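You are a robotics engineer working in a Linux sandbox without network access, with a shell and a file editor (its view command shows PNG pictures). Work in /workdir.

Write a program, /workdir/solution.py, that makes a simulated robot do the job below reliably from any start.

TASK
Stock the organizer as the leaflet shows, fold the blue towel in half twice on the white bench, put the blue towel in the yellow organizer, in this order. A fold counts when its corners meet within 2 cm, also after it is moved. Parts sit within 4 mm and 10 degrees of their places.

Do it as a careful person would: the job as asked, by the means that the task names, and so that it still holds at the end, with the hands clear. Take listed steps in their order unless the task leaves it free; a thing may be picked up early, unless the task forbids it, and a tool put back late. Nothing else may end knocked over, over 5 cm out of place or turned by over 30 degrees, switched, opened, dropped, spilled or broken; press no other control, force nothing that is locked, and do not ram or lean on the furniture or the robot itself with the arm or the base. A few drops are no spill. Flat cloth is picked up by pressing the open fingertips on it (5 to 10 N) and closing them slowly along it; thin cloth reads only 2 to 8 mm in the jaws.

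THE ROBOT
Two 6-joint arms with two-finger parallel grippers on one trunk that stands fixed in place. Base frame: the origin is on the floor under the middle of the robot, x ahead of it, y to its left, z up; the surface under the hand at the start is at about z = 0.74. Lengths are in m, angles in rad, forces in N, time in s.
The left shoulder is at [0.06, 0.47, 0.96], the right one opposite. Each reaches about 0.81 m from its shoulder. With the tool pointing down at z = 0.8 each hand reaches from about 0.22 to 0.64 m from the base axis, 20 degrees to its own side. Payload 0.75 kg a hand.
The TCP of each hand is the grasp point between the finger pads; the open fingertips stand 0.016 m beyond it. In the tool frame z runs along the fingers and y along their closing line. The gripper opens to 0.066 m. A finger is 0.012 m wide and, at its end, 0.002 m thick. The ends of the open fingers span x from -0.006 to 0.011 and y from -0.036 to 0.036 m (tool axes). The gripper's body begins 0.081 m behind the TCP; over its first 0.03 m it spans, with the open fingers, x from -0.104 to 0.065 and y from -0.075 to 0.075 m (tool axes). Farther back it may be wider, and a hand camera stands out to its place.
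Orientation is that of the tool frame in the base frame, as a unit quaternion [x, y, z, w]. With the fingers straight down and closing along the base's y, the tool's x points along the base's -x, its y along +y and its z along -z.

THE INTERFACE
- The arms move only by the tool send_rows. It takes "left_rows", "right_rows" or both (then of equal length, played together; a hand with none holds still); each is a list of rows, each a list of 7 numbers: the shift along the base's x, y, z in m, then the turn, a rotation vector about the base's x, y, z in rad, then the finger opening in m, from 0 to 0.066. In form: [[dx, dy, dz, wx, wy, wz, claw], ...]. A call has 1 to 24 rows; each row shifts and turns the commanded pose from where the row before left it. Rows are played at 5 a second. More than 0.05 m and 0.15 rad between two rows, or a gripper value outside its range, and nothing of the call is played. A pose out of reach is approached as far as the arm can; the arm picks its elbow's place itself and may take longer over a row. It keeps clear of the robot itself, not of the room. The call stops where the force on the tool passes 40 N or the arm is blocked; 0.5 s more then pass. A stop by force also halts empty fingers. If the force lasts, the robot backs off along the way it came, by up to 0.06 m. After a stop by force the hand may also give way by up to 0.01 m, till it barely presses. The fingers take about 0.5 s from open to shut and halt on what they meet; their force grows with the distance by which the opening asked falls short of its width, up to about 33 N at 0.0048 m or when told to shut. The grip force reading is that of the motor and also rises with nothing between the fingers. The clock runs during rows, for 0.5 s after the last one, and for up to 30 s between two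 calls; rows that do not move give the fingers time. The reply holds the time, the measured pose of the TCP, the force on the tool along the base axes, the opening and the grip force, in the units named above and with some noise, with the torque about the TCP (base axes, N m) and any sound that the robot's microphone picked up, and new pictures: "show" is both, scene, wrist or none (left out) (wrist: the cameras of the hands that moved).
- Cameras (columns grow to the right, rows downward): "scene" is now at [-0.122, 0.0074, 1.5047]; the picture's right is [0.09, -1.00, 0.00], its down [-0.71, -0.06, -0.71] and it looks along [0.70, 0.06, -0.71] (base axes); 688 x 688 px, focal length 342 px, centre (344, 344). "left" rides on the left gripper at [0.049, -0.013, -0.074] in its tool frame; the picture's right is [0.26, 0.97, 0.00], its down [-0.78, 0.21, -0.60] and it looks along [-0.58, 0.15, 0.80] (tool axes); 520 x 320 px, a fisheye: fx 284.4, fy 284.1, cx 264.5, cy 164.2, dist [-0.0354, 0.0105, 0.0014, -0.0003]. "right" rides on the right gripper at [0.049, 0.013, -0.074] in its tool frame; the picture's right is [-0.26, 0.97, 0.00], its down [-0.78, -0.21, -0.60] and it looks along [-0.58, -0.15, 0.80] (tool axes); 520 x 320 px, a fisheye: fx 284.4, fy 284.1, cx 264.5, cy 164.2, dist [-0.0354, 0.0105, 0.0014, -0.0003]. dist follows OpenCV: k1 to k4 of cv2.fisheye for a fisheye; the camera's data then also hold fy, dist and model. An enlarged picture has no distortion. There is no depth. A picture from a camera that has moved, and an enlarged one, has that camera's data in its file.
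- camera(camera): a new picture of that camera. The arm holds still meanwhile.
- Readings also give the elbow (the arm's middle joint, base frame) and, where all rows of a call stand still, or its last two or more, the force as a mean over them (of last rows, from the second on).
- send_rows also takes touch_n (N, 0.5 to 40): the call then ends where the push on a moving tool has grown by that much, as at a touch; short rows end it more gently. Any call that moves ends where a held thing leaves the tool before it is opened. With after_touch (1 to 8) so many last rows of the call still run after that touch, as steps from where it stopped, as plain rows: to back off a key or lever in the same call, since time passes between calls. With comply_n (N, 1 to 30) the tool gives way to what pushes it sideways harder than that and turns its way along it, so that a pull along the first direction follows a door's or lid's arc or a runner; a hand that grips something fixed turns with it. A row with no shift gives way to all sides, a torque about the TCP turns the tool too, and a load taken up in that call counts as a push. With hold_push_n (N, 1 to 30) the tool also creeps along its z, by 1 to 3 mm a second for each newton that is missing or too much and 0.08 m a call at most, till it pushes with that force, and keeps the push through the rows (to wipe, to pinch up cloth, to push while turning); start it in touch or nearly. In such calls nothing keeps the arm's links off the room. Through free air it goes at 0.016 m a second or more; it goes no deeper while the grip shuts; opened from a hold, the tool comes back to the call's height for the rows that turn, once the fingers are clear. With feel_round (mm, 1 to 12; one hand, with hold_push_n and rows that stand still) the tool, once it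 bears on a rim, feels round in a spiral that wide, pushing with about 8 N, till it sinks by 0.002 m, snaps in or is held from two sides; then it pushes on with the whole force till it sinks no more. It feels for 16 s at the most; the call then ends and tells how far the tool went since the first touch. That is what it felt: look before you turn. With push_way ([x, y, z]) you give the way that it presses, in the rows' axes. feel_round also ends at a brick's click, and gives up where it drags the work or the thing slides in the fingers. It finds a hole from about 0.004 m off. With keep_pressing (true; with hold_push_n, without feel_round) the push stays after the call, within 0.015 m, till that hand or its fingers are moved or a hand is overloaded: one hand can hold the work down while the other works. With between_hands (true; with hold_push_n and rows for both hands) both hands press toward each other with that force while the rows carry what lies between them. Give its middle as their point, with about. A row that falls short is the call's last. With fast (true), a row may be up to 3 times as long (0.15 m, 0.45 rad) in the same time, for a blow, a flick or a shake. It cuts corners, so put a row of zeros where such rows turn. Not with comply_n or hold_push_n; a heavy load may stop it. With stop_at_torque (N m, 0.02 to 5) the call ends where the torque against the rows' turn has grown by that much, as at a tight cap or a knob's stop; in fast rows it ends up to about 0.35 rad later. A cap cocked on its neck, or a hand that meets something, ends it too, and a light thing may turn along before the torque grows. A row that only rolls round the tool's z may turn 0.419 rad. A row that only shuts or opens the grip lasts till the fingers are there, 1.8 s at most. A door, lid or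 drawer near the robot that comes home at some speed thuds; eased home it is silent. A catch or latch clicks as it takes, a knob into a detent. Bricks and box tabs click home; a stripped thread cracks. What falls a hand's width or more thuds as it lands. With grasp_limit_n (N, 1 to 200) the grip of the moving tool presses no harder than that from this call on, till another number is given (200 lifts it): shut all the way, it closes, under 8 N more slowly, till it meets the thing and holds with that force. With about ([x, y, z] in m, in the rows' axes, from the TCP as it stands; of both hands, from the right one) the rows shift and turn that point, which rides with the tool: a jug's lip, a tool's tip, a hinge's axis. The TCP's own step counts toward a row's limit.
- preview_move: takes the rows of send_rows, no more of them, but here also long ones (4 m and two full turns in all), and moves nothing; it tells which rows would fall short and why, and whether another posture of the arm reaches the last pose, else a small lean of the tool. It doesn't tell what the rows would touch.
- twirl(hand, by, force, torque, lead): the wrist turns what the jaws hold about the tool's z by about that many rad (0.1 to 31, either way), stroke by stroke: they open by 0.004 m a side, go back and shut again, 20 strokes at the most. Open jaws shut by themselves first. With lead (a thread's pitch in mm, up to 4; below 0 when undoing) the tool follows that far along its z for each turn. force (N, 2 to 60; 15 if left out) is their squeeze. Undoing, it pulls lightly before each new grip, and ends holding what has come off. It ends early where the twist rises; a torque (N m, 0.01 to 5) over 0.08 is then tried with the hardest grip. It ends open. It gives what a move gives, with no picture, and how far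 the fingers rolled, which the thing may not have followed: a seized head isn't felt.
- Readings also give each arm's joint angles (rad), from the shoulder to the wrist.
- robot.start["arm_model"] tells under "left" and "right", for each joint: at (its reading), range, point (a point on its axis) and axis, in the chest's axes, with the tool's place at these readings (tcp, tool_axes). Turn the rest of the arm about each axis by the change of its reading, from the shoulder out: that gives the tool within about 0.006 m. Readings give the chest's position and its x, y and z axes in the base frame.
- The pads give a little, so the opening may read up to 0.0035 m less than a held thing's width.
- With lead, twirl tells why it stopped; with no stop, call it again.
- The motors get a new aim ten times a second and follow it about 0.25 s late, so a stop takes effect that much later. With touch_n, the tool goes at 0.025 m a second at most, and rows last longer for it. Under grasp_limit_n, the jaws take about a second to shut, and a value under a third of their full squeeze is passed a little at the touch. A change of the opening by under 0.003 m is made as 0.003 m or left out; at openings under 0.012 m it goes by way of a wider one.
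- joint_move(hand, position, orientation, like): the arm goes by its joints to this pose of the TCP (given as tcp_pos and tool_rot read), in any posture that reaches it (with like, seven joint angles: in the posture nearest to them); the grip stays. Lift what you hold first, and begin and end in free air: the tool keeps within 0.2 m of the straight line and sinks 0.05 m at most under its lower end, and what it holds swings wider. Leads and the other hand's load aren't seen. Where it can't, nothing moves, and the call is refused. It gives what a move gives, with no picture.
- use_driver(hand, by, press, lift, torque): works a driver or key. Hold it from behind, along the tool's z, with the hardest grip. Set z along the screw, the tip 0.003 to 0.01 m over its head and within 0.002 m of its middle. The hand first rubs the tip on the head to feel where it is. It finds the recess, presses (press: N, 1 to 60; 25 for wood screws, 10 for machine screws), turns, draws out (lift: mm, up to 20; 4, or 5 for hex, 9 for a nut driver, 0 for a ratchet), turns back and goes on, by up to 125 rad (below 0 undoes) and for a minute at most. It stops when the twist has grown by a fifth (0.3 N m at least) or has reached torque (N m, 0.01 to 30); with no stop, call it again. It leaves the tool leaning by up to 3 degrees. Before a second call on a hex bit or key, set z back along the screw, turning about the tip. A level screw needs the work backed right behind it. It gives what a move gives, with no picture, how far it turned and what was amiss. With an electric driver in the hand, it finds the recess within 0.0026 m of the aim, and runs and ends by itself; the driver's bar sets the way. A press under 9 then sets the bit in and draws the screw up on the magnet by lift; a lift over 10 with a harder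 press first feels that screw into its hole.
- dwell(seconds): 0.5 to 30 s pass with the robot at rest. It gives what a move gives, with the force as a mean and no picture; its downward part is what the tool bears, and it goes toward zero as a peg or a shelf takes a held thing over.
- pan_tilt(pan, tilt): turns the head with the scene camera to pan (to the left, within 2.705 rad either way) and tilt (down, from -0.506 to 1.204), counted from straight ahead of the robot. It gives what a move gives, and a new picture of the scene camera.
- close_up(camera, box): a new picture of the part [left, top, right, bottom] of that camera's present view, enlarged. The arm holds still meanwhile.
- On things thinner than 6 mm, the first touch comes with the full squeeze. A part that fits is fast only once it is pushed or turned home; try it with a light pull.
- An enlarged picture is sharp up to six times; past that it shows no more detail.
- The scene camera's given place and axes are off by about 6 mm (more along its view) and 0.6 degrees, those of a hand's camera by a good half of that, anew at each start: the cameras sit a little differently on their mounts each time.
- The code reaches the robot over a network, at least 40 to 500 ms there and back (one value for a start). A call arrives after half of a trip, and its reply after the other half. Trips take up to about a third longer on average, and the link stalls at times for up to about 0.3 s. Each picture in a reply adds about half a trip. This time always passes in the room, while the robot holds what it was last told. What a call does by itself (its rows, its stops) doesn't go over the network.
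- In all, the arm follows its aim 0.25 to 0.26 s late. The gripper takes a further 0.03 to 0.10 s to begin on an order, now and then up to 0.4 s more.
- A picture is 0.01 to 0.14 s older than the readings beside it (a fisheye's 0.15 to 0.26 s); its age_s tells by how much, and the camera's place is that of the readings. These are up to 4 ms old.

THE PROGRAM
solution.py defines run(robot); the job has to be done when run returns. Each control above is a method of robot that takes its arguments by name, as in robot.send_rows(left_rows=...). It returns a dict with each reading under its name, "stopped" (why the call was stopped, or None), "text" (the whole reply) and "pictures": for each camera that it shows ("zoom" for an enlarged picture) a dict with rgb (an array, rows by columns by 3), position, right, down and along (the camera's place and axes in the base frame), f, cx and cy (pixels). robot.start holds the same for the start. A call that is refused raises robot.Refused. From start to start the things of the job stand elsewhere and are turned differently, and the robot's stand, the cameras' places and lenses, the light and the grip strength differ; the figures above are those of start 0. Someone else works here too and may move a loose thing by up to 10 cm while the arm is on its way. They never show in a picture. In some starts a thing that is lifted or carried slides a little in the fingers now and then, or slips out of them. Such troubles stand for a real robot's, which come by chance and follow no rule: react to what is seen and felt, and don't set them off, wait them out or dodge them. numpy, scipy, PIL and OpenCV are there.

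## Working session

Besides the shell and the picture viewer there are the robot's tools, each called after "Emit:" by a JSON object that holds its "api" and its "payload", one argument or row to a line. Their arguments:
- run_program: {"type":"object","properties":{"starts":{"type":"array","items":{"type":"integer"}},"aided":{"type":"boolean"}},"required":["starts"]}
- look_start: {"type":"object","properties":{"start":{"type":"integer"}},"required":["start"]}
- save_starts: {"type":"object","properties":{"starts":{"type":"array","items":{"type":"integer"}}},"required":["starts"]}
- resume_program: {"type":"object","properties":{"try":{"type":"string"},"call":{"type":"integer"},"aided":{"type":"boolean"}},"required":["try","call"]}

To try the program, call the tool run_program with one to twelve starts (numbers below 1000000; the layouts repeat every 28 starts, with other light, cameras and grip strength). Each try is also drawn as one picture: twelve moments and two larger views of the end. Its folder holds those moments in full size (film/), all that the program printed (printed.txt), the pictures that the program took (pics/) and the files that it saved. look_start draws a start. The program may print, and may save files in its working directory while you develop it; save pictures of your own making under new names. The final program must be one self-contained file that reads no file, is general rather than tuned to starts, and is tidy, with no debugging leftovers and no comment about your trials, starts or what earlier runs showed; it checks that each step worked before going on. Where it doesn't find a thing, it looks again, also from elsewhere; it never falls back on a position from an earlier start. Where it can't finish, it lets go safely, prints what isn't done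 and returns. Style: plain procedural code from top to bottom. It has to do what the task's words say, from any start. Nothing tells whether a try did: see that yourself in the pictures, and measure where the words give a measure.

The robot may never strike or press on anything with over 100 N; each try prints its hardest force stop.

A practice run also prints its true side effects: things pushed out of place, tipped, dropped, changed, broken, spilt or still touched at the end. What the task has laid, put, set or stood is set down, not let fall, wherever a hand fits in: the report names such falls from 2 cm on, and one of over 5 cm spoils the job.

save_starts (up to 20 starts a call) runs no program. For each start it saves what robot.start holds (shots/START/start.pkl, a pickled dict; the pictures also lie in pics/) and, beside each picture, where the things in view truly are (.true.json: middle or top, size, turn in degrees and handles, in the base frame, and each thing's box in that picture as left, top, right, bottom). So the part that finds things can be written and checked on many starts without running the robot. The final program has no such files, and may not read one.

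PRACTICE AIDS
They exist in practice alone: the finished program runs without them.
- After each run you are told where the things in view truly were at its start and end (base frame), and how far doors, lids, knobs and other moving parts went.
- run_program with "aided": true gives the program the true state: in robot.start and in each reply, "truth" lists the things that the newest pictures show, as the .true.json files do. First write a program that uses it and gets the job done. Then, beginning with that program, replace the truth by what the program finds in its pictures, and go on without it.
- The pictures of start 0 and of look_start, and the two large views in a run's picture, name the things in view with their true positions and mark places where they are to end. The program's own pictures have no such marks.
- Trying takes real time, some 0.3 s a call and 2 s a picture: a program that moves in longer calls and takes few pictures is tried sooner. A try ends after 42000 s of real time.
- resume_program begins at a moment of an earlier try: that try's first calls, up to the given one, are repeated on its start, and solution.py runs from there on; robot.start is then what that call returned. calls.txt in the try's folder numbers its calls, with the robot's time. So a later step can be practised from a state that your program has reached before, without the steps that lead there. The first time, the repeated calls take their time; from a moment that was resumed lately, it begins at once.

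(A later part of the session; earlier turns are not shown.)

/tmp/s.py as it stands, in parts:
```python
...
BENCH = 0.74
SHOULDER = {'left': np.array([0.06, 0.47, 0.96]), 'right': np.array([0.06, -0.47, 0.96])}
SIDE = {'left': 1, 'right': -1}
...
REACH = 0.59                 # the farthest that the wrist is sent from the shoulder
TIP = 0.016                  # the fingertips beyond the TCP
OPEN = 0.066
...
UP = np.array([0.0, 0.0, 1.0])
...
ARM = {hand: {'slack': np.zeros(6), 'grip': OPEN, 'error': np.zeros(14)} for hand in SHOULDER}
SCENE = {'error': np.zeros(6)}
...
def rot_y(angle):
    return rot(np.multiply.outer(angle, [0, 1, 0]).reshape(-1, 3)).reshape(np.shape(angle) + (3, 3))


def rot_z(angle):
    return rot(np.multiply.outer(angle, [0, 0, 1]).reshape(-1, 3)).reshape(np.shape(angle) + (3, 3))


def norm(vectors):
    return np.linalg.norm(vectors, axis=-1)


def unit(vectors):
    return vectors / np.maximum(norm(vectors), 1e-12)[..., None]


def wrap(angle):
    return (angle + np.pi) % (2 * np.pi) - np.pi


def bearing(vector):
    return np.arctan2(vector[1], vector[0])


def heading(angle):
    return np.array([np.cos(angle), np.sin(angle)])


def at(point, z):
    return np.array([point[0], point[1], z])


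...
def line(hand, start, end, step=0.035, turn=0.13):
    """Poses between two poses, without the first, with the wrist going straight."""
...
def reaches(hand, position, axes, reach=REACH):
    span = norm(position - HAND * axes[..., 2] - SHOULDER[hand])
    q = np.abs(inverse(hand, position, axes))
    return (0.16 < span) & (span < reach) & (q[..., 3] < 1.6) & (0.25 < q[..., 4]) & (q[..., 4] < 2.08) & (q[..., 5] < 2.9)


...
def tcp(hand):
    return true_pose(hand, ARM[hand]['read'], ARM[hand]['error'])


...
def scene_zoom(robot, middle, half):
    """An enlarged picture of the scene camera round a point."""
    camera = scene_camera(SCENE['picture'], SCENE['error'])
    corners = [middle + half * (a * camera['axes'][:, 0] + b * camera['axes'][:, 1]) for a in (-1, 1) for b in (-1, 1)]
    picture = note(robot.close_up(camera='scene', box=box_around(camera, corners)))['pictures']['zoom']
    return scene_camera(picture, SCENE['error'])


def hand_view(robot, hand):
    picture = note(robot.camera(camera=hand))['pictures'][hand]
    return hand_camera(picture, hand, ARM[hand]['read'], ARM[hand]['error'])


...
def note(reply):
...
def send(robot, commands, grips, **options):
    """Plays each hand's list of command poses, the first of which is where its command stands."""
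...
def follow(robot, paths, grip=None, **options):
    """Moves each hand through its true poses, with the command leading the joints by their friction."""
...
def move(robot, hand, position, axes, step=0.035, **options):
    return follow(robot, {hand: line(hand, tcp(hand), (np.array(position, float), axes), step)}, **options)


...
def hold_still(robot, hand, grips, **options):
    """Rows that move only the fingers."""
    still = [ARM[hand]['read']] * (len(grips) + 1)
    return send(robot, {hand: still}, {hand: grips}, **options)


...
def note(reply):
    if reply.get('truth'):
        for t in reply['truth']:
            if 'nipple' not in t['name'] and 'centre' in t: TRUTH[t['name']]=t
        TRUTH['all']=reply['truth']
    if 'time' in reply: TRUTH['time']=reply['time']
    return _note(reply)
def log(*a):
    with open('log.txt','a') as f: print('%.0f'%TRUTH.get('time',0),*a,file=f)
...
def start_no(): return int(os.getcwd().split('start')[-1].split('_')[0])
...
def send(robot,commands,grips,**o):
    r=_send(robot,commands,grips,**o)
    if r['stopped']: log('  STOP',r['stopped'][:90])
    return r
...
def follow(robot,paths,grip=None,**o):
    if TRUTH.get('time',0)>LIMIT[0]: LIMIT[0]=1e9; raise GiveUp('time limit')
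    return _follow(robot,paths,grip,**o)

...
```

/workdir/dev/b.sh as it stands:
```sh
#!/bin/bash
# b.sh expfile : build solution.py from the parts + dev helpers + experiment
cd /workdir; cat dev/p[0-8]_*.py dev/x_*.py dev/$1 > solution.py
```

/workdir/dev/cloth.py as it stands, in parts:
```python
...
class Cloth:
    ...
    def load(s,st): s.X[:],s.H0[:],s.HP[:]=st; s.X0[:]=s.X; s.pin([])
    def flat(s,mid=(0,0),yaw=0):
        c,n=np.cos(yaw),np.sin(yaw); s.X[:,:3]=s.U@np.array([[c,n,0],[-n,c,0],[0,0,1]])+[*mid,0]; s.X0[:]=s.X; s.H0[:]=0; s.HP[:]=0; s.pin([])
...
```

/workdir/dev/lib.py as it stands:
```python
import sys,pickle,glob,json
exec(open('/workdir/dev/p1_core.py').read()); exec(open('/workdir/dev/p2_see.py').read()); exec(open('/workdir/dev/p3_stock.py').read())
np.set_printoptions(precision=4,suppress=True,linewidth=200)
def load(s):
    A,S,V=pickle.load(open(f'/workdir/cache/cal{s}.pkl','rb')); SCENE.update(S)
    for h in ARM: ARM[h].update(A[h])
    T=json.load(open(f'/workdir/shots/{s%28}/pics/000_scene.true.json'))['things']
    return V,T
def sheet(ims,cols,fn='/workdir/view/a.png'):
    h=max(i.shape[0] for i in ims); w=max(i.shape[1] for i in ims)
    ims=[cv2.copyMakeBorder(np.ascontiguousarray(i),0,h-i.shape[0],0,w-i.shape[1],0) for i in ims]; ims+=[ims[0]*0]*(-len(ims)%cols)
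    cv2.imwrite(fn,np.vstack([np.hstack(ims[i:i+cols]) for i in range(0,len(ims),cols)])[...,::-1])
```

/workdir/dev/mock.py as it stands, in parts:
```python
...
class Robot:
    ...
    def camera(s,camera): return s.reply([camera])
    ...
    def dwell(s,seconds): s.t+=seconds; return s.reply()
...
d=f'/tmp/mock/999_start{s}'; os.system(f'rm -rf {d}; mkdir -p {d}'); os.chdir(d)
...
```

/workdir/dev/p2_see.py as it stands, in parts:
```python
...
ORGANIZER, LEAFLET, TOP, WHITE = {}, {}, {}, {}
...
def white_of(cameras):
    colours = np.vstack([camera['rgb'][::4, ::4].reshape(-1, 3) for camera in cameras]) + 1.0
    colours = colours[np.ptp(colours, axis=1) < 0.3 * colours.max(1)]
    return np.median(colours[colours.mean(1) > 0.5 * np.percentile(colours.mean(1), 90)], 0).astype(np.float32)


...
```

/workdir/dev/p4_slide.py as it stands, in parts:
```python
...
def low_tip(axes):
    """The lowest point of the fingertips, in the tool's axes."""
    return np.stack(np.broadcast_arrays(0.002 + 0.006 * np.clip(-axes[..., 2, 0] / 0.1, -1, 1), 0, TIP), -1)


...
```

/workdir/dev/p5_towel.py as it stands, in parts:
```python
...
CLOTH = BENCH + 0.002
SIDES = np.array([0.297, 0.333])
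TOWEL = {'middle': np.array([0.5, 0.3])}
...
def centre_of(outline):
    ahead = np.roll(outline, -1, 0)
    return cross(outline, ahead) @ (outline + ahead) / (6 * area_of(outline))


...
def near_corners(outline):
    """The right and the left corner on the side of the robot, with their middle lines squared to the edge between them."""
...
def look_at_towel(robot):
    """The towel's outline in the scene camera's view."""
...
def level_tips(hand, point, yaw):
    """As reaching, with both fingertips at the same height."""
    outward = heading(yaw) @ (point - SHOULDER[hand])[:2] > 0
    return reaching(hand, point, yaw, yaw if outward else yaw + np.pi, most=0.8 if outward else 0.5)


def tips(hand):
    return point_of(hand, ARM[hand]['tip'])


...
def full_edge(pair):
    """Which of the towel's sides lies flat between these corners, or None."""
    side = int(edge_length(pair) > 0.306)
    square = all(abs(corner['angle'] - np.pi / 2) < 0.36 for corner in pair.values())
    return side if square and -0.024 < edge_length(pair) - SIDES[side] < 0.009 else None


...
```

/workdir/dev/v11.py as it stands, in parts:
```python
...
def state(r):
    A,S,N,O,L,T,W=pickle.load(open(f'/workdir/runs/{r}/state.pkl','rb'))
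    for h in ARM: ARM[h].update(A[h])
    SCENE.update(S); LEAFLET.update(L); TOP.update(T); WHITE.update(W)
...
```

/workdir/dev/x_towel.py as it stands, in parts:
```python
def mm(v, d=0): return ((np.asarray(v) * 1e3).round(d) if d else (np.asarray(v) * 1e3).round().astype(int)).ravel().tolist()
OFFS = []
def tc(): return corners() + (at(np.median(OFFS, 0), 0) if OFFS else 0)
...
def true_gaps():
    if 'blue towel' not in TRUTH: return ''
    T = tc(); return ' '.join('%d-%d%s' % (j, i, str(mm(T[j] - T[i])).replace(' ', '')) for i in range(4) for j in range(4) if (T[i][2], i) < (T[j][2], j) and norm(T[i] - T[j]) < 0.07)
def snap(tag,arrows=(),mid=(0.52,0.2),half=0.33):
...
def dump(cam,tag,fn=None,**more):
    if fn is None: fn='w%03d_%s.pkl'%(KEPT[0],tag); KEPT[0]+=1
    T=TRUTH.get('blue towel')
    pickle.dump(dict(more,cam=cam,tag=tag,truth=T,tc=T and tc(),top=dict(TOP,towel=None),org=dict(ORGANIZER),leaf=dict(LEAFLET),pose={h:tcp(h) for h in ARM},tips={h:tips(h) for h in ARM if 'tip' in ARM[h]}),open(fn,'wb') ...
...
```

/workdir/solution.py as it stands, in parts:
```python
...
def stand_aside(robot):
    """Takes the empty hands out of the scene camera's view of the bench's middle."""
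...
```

```bash
cd /workdir; sed -n 290,335p dev/p1_core.py; sed -n 288,302p dev/p5_towel.py; cat dev/p4_slide.py; ls runs/026_start0 | head -50; cat runs/026_start0/log.txt | cut -c1-220 | head -70
```

```text
def move(robot, hand, position, axes, step=0.035, **options):
    return follow(robot, {hand: line(hand, tcp(hand), (np.array(position, float), axes), step)}, **options)


def move_through(robot, hand, poses, step=0.035, **options):
    path = [tcp(hand)]
    for pose in poses:
        path += line(hand, path[-1], pose, step)
    return follow(robot, {hand: path[1:]}, **options)


def settle(robot, hand, position, axes, within=0.0015, tries=3):
    """Corrects what is left of a move."""
    for _ in range(tries):
        if norm(tcp(hand)[0] - position) < within:
            break
        move(robot, hand, position, axes)


def hold_still(robot, hand, grips, **options):
    """Rows that move only the fingers."""
    still = [ARM[hand]['read']] * (len(grips) + 1)
    return send(robot, {hand: still}, {hand: grips}, **options)


def parked(hand):
    """A pose in which the arm hides nothing of the bench from the scene camera."""
    return np.array([0.22, 0.72 * SIDE[hand], 1.02]), tool(0.7 * SIDE[hand])


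# ---------------------------------------------------------------- calibration on the bench's scratches

def scratches(camera, middle, half):
    """The scratches near a point: for each its ray in the camera's axes, then numbers for its shade and direction."""
    grid = level_grid(middle, half, 0.001)
    colour = cv2.GaussianBlur(sample(camera, grid).astype(np.float32), (0, 0), 0.8) + 1
    grey = colour.mean(2)
    bare = (np.ptp(colour, axis=2) < 0.33 * colour.max(2)) & (colour[..., 2] < 1.12 * colour[..., 0]) & (grey > 20)
    if bare.sum() < 1000:
        return np.zeros((0, 6))
    bare &= grey > 0.42 * np.percentile(grey[bare], 85)
    bare &= camera['pos'][2] - BENCH > 0.5 * norm(grid - camera['pos'])
    bare = cv2.erode(bare.astype(np.uint8), np.ones((7, 7)))
    contrast = np.log((grey + 0.5) / (cv2.medianBlur(np.clip(grey, 0, 255).astype(np.uint8), 17) + 1.0))
    send(robot, {hand: [ARM[hand]['read']] * 2 for hand in places}, {hand: [0.009] for hand in places})
    ends = {hand: place + 0.7 * (corner - place) + 0.006 * unit(corner - place) for hand, (place, corner) in places.items()}
    lead_cloth(robot, {hand: [[*end, height, ARM[hand]['yaw']] for height in (level, level - 0.008)] for hand, end in ends.items()}, 0.007)
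    log('   pressed', *[mm(tips(hand) - at(ends[hand], level)) for hand in places], true_gaps())
    let_go(robot, list(places), 0.009)


# ---------------------------------------------------------------- pulling the towel open

def room_at(points):
    """How far points are inside the free part of the bench."""
    return np.min([bench_margin(points), organizer_gap(points), leaflet_gap(points)], axis=0)


def within_reach(hand, points):


# ---------------------------------------------------------------- making room on the bench

ASIDE = {'left': (np.array([0.3, 0.6, 0.93]), tool(0.3)), 'right': (np.array([0.27, -0.47, 0.97]), tool(0.3))}
EASY_REACH = 0.56            # a more stretched arm reads its own friction as a high force
SPIN = 0.028                 # pushed this far (m) beside its centre of mass, the organizer turns by 1 rad per m


def cross(a, b):
    return a[..., 0] * b[..., 1] - a[..., 1] * b[..., 0]


def low_tip(axes):
    """The lowest point of the fingertips, in the tool's axes."""
    return np.stack(np.broadcast_arrays(0.002 + 0.006 * np.clip(-axes[..., 2, 0] / 0.1, -1, 1), 0, TIP), -1)


def strain(hand, positions, axes):
    return np.maximum(norm(positions - HAND * axes[..., 2] - SHOULDER[hand]) - EASY_REACH, 0)


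def stand_aside(robot):
    """Takes the empty hands out of the scene camera's view of the bench's middle."""
    for _ in range(2):
        paths = {}
        for hand in ARM:
            position, axes = tcp(hand)
            if norm(position - ASIDE[hand][0]) > 0.04 and 'tip' not in ARM[hand]:
                clear = position + max(0.92 - position[2], 0) * (UP - 0.5 * axes[:, 2] * [1, 1, 0]), axes
                paths[hand] = line(hand, (position, axes), clear, 0.048) + line(hand, clear, ASIDE[hand], 0.048)
        if paths:
            follow(robot, paths)


def leaflet_gap(points):
    behind, aside = np.moveaxis((points[..., :2] - LEAFLET['pose'][:2]) @ rot_z(LEAFLET['pose'][2])[:2, :2], -1, 0)
    return np.maximum(-behind, np.abs(aside) - 0.21)


def organizer_corners(poses=None):
    return on_organizer(HALF_ORGANIZER * [[1, 1], [-1, -1], [1, -1], [-1, 1]], BENCH, poses)[..., :2]


def organizer_weight():
    """The organizer's centre of mass, in its own axes."""
    seated = in_state('seated')
    masses = np.array([0.5] + [140 * nipple['radius'] * nipple['length'] for nipple in seated])
    return masses @ ([(-0.035, 0)] + [nipple['place'] for nipple in seated]) / masses.sum()


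def possible_pushes():
    """Pushes with the open fingertips on each side of the organizer. Yields their poses and the organizer's along them."""
    weight, gone = organizer_weight(), np.arange(0, 0.42, 0.003)
    for side in np.arange(4) * np.pi / 2:
        normal, across = heading(side), heading(side + np.pi / 2)
        half = HALF_ORGANIZER @ np.abs(across) - 0.042
        for place in np.r_[np.linspace(-half, half, 9), weight @ across + np.array([-0.012, 0, 0.012])]:
            yaws = ORGANIZER['pose'][2] + gone * (weight @ across - place) / SPIN
            centres = on_organizer(weight, 0)[:2] + 0.003 * (np.cumsum(heading(yaws + side), 1).T - heading(yaws[0] + side))
            poses = np.column_stack([centres - rot_z(yaws)[:, :2, :2] @ weight, yaws])
            touches = on_organizer(place * across - HALF_ORGANIZER * normal, BENCH + 0.006, poses)
            steps = np.unique(np.searchsorted(np.cumsum(norm(np.diff(touches, axis=0))), np.arange(0, 0.4, 0.014))[:-1])
            for lean in (0.5, 0.8):
                axes = tool(yaws[steps] + side, lean)
                yield touches[steps] - np.einsum('nij,nj->ni', axes, low_tip(axes)), axes, poses[steps]


def best_push(cost):
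    """The hand and the path of the push that lowers a cost of the organizer's pose the most, or None."""
    corners, heights = organizer_corners(), widened(height_map(), 0.004)
    room = min(leaflet_gap(corners).min() - 0.005, 0.015), min(bench_margin(corners).min() - 0.003, -0.03)
    best = (cost(ORGANIZER['pose'][None])[0] - 0.012, None)
    for positions, axes, poses in possible_pushes():
        corners, start = organizer_corners(poses), positions[0] - 0.022 * unit(axes[0, :, 2] * [1, 1, 0])
        doubt = 0.025 * np.abs(poses[:, 2] - poses[0, 2])
        free = (leaflet_gap(corners).min(1) > room[0] + doubt) & (bench_margin(corners).min(1) > room[1] + doubt)
        crowded = max(sunk(heights, gripper_points(OPEN), start, axes[0]), 0)
        for hand in ARM:
            fine = np.cumprod(free & reaches(hand, positions, axes) & reaches(hand, start, axes[0])) > 0
            costs = cost(poses) + doubt + 0.3 * (strain(hand, positions, axes) + crowded) + 10 * ~fine
            if costs.min() < best[0] and leaflet_gap(start - 0.15 * axes[0, :, 2]) > 0.06:
                best = (costs.min(), (hand, [(start, axes[0])] + list(zip(positions, axes))[:np.argmin(costs) + 1], poses[np.argmin(costs)]))
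    return best[1]


def find_organizer_again(robot, near):
    stand_aside(robot)
    for half in (0.3, 0.45):
        pose = find_organizer(scene_look(robot, near, half))
        if pose is not None:
            return place_organizer(pose)
    raise GiveUp('the organizer is not to be seen')


def slide_organizer(robot, cost, enough, tries):
    """Pushes the organizer till the cost of its pose is low enough. Returns the poses that it was pushed from."""
    left_behind = []
    for _ in range(tries):
        push = best_push(cost) if cost(ORGANIZER['pose'][None])[0] > enough else None
        if push is None:
            break
        hand, path, expected = push
        if travel(robot, hand, path[0], height_map(), grip=OPEN):
            left_behind.append(ORGANIZER['pose'])
            follow(robot, {hand: path[1:]})
            log('  pushed', hand, mm(tcp(hand)[0] - path[0][0]), mm(tcp(hand)[0] - path[-1][0]), ARM[hand]['force'])
            position, axes = tcp(hand)
            move(robot, hand, position - 0.025 * axes[:, 2], axes)
        before = ORGANIZER['pose']  #dev
        find_organizer_again(robot, (ORGANIZER['pose'][:2] + expected[:2]) / 2)
        log('  slid', mm(ORGANIZER['pose'] - before), 'of', mm(expected - before), 'now', ORGANIZER['pose'], 'left', mm(organizer_corners()[:, 1].max()))
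    return left_behind


def make_room(robot):
    """Slides the organizer to the right, so that both hands reach the free part of the bench. Returns the way back."""
    def cost(poses):
        in_the_way = np.maximum(organizer_corners(poses)[..., 1].max(1) + 0.09, 0)
        return in_the_way * (1 + np.abs(wrap(4 * poses[:, 2])) / 3)

    return slide_organizer(robot, cost, 0.05, 5)[::-1]


def slide_back(robot, way_back):
    """Slides the organizer back through these poses. Tells whether it ends near the last."""
    for goal in way_back:
        def cost(poses):
            return norm(poses[:, :2] - goal[:2]) + 0.12 * np.abs(wrap(poses[:, 2] - goal[2]))

        slide_organizer(robot, cost, 0.03, 4 if goal is way_back[-1] else 1)
    return not way_back or cost(ORGANIZER['pose'][None])[0] < 0.05
calls.txt
film
film.png
log.txt
pics
printed.txt
solution.py
top00.pkl
top00.png
top01.pkl
top01.png
top02.pkl
top02.png
top03.pkl
top03.png
top04.pkl
top04.png
top05.pkl
top05.png
w000_curtain.pkl
w001_half.pkl
w002_half.pkl
w003_half.pkl
w004_heldw.pkl
w005_helds.pkl
w006_heldw.pkl
w007_helds.pkl
w008_curtain.pkl
w009_half.pkl
w010_low.pkl
w011_heldw.pkl
w012_helds.pkl
w013_f2.pkl
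w014_heldw.pkl
w015_helds.pkl
w016_lifted.pkl
w017_hang.pkl
20   STOP stopped in row 7 (left hand): the force on the tool passed its limit at 40 N (the readings
20   pushed left [14, -61, -5] [-26, 223, -5] [ 1.5 -2.  -1.1]
25   slid [8, -49, -2] of [32, -263, -40] now [ 0.4756 -0.0265  0.1391] left [123]
34   STOP stopped in row 9 (left hand): the force on the tool passed its limit at 40 N (the readings
34   pushed left [18, -89, -7] [-15, 153, -7] [ 10.1 -11.4  -5.4]
40   slid [13, -80, 6] of [31, -220, 0] now [ 0.4886 -0.1067  0.1451] left [44]
50   pushed left [31, -150, -6] [8, 8, -6] [-17.4  23.9   6.5]
55   slid [23, -135, 8] of [20, -137, 0] now [ 0.5117 -0.2421  0.1533] left [-90]
55 LOOK area 0.33 [192] ['114', '85'] [[52, 40], [52, 52]]
55 TOP 0 drag 0.00 0.36 [450, 366, 741, 413, 283, 764, 519, 238, 741, 596, 462, 741]
67    nip left 1 seen [-8, 1] lean 0.00 c2[9,-3,-1]
70     down [0, 0, -2]
74     closed left 0.0013 c2[7,-1,10] moved [-1, -2, 0]
77    placed [0, 0, 1] [0.0013] 
80    pressed [1, -1, -4] 
87 LOOK area 0.59 [383] ['95', '107'] [[40, 28], [52, 52]]
87 TOP 1 pair 0.58 0.62 [440, 337, 741, 384, 242, 756, 447, -49, 750, 671, 135, 741]
93    nip right 1 seen [-9, 2] lean 0.00 c2[4,-4,8]
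95     down [1, 0, 0]
104     closed right 0.0013 c2[-1,-2,15] moved [3, 0, 3]
104    pinch left lean 0.50 c3[4,-3,-1]
110     down [-1, -1, -1]
120     closed left 0.003 c3[12,0,3] moved [1, -9, -1]
125    curtain [290, 315, 834, 303, 35, 787, 306, -13, 1116, 321, 255, 1098] [0.003, 0.0013] 
130    lying ([309, 318], '95', [256, 100], 'c0[-2,-1,-1]') ([273, 30], '91', [304, 268], 'c1[1,-5,-1]') [290]
132    lying ([313, 316], '95', [280, 112], 'c0[-2,-1,-1]') ([272, 30], '91', [304, 280], 'c1[1,-5,-1]') [288]
134    lying ([316, 313], '95', [280, 100], 'c0[-2,-1,-1]') ([282, 25], '91', [304, 280], 'c1[1,-5,-1]') [290]
142 LOOK area 0.83 [289] ['96', '90'] [[256, 232], [280, 280]]
142 TOP 2 fold 0.85 [316, 312, 741, 283, 22, 741, 610, -6, 742, 571, 270, 741]
147    nip right 1 seen [5, -6] lean 0.00 c1[-5,3,-1]
150     down [-1, 0, -2]
158     closed right 0.002 c1[-4,1,10] moved [3, 3, 5]
158       edge -1 [8] -0.01 43
158       edge 1 [22] -0.01 16
162    nip left 1 seen [-2, -3] lean 0.00 c0[0,4,-1]
164     down [0, 0, -1]
168     closed left 0.0015 c0[-5,-3,16] moved [-3, -12, 5]
168       edge -1 [9] -0.03 10
168       edge 1 [29] -0.01 12
168   held width [279, 263]
172    curtain [309, 263, 1135, 307, -5, 1131, 327, 8, 805, 369, 282, 827] [0.0015, 0.0018] 
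178    lying ([330, 292], '91', [280, 112], 'c3[-5,-1,5]') ([294, 3], '98', [244, 280], 'c2[1,-3,-1]') [291]
180    low [354, 283, 800, 322, 13, 796, 296, 1, 741, 324, 292, 747] [0.0015, 0.0018] 1-2[26,12,55] 0-3[30,-9,53]
183    placed [-1, 0, -1] [-1, -1, -4] [0.0015, 0.0018] 1-2[3,10,12] 0-3[13,-15,22]
186    pressed [1, 0, -5] [1, -1, -6] 1-2[-6,12,9] 0-3[12,-4,10]
193 TOP 3 F1 0.51 [315, 306, 749, 286, 16, 749, 292, 2, 741, 312, 299, 741]
193 FOLD1 1-2[-6,14,8] 0-3[3,7,8] (array([0.1735, 0.3087]), np.float64(0.9342915283327096))
197    nip left 2 seen [-7, -6] lean 0.00 c3[-4,-4,-1]
200     down [0, 0, -1]
209     closed left 0.0018 c3[-15,10,-4] moved [3, -1, 5]
209       edge -1 [16] 0.03 43
209       edge 1 [29] 0.00 9
214    f2 [307, 42, 805, 280, 34, 749, 288, 18, 741, 310, 290, 759] [0.0015, 0.0095] 0-1[27,8,56] 1-2[-8,16,8]
216    placed [0, 0, -1] [0.0015] 0-1[28,-8,22] 0-2[21,10,27] 1-2[-7,18,5]
219    pressed [-1, 1, -7] 0-1[14,-23,20] 0-2[7,-6,24] 1-2[-7,17,4]
225 TOP 4 F2 0.36 [280, -8, 750, 275, 32, 745, 282, 15, 741, 309, 284, 759]
225 FOLD2 0-1[5,-40,5] 0-2[-2,-23,9] 1-2[-7,17,4] (array([0.1757, 0.2989]), np.float64(0.6754087133162071))
230    nip right 4 seen [1, -2] lean 0.00 c0[-5,-1,8]
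233     down [-2, 1, 1]
242     closed right 0.002 c0[1,-6,4] moved [1, 5, 5]
242       edge -1 [-1] -0.24 28
242       edge 1 [27] -0.03 1
244    lifted [321, 15, 819, 276, 28, 749, 282, 12, 741, 306, 278, 757] [0.009, 0.002] 1-2[-6,16,8]
261    placed [-1, -1, -3] [0.002] 1-3[29,11,8]
264    pressed [3, -2, -5] 1-3[28,11,8]
270 TOP 5 T 0.3 [477, -157, 753, 638, -196, 754, 563, -109, 770, 610, -207, 746]
270 PUT 1-3[28,11,8] (array([0.212 , 0.2154]), np.float64(0.7189964819156291)) [121, 12]
278   pushed right [-11, 136, -2] [13, -22, -2] [ -5.2 -21.5  14.8]
283   slid [-14, 131, 23] of [-21, 136, 0] now [ 0.4974 -0.1108  0.1766] left [44]
291   pushed right [-13, 87, -3] [8, -15, -3] [ -9.5 -13.4   6.7]
```

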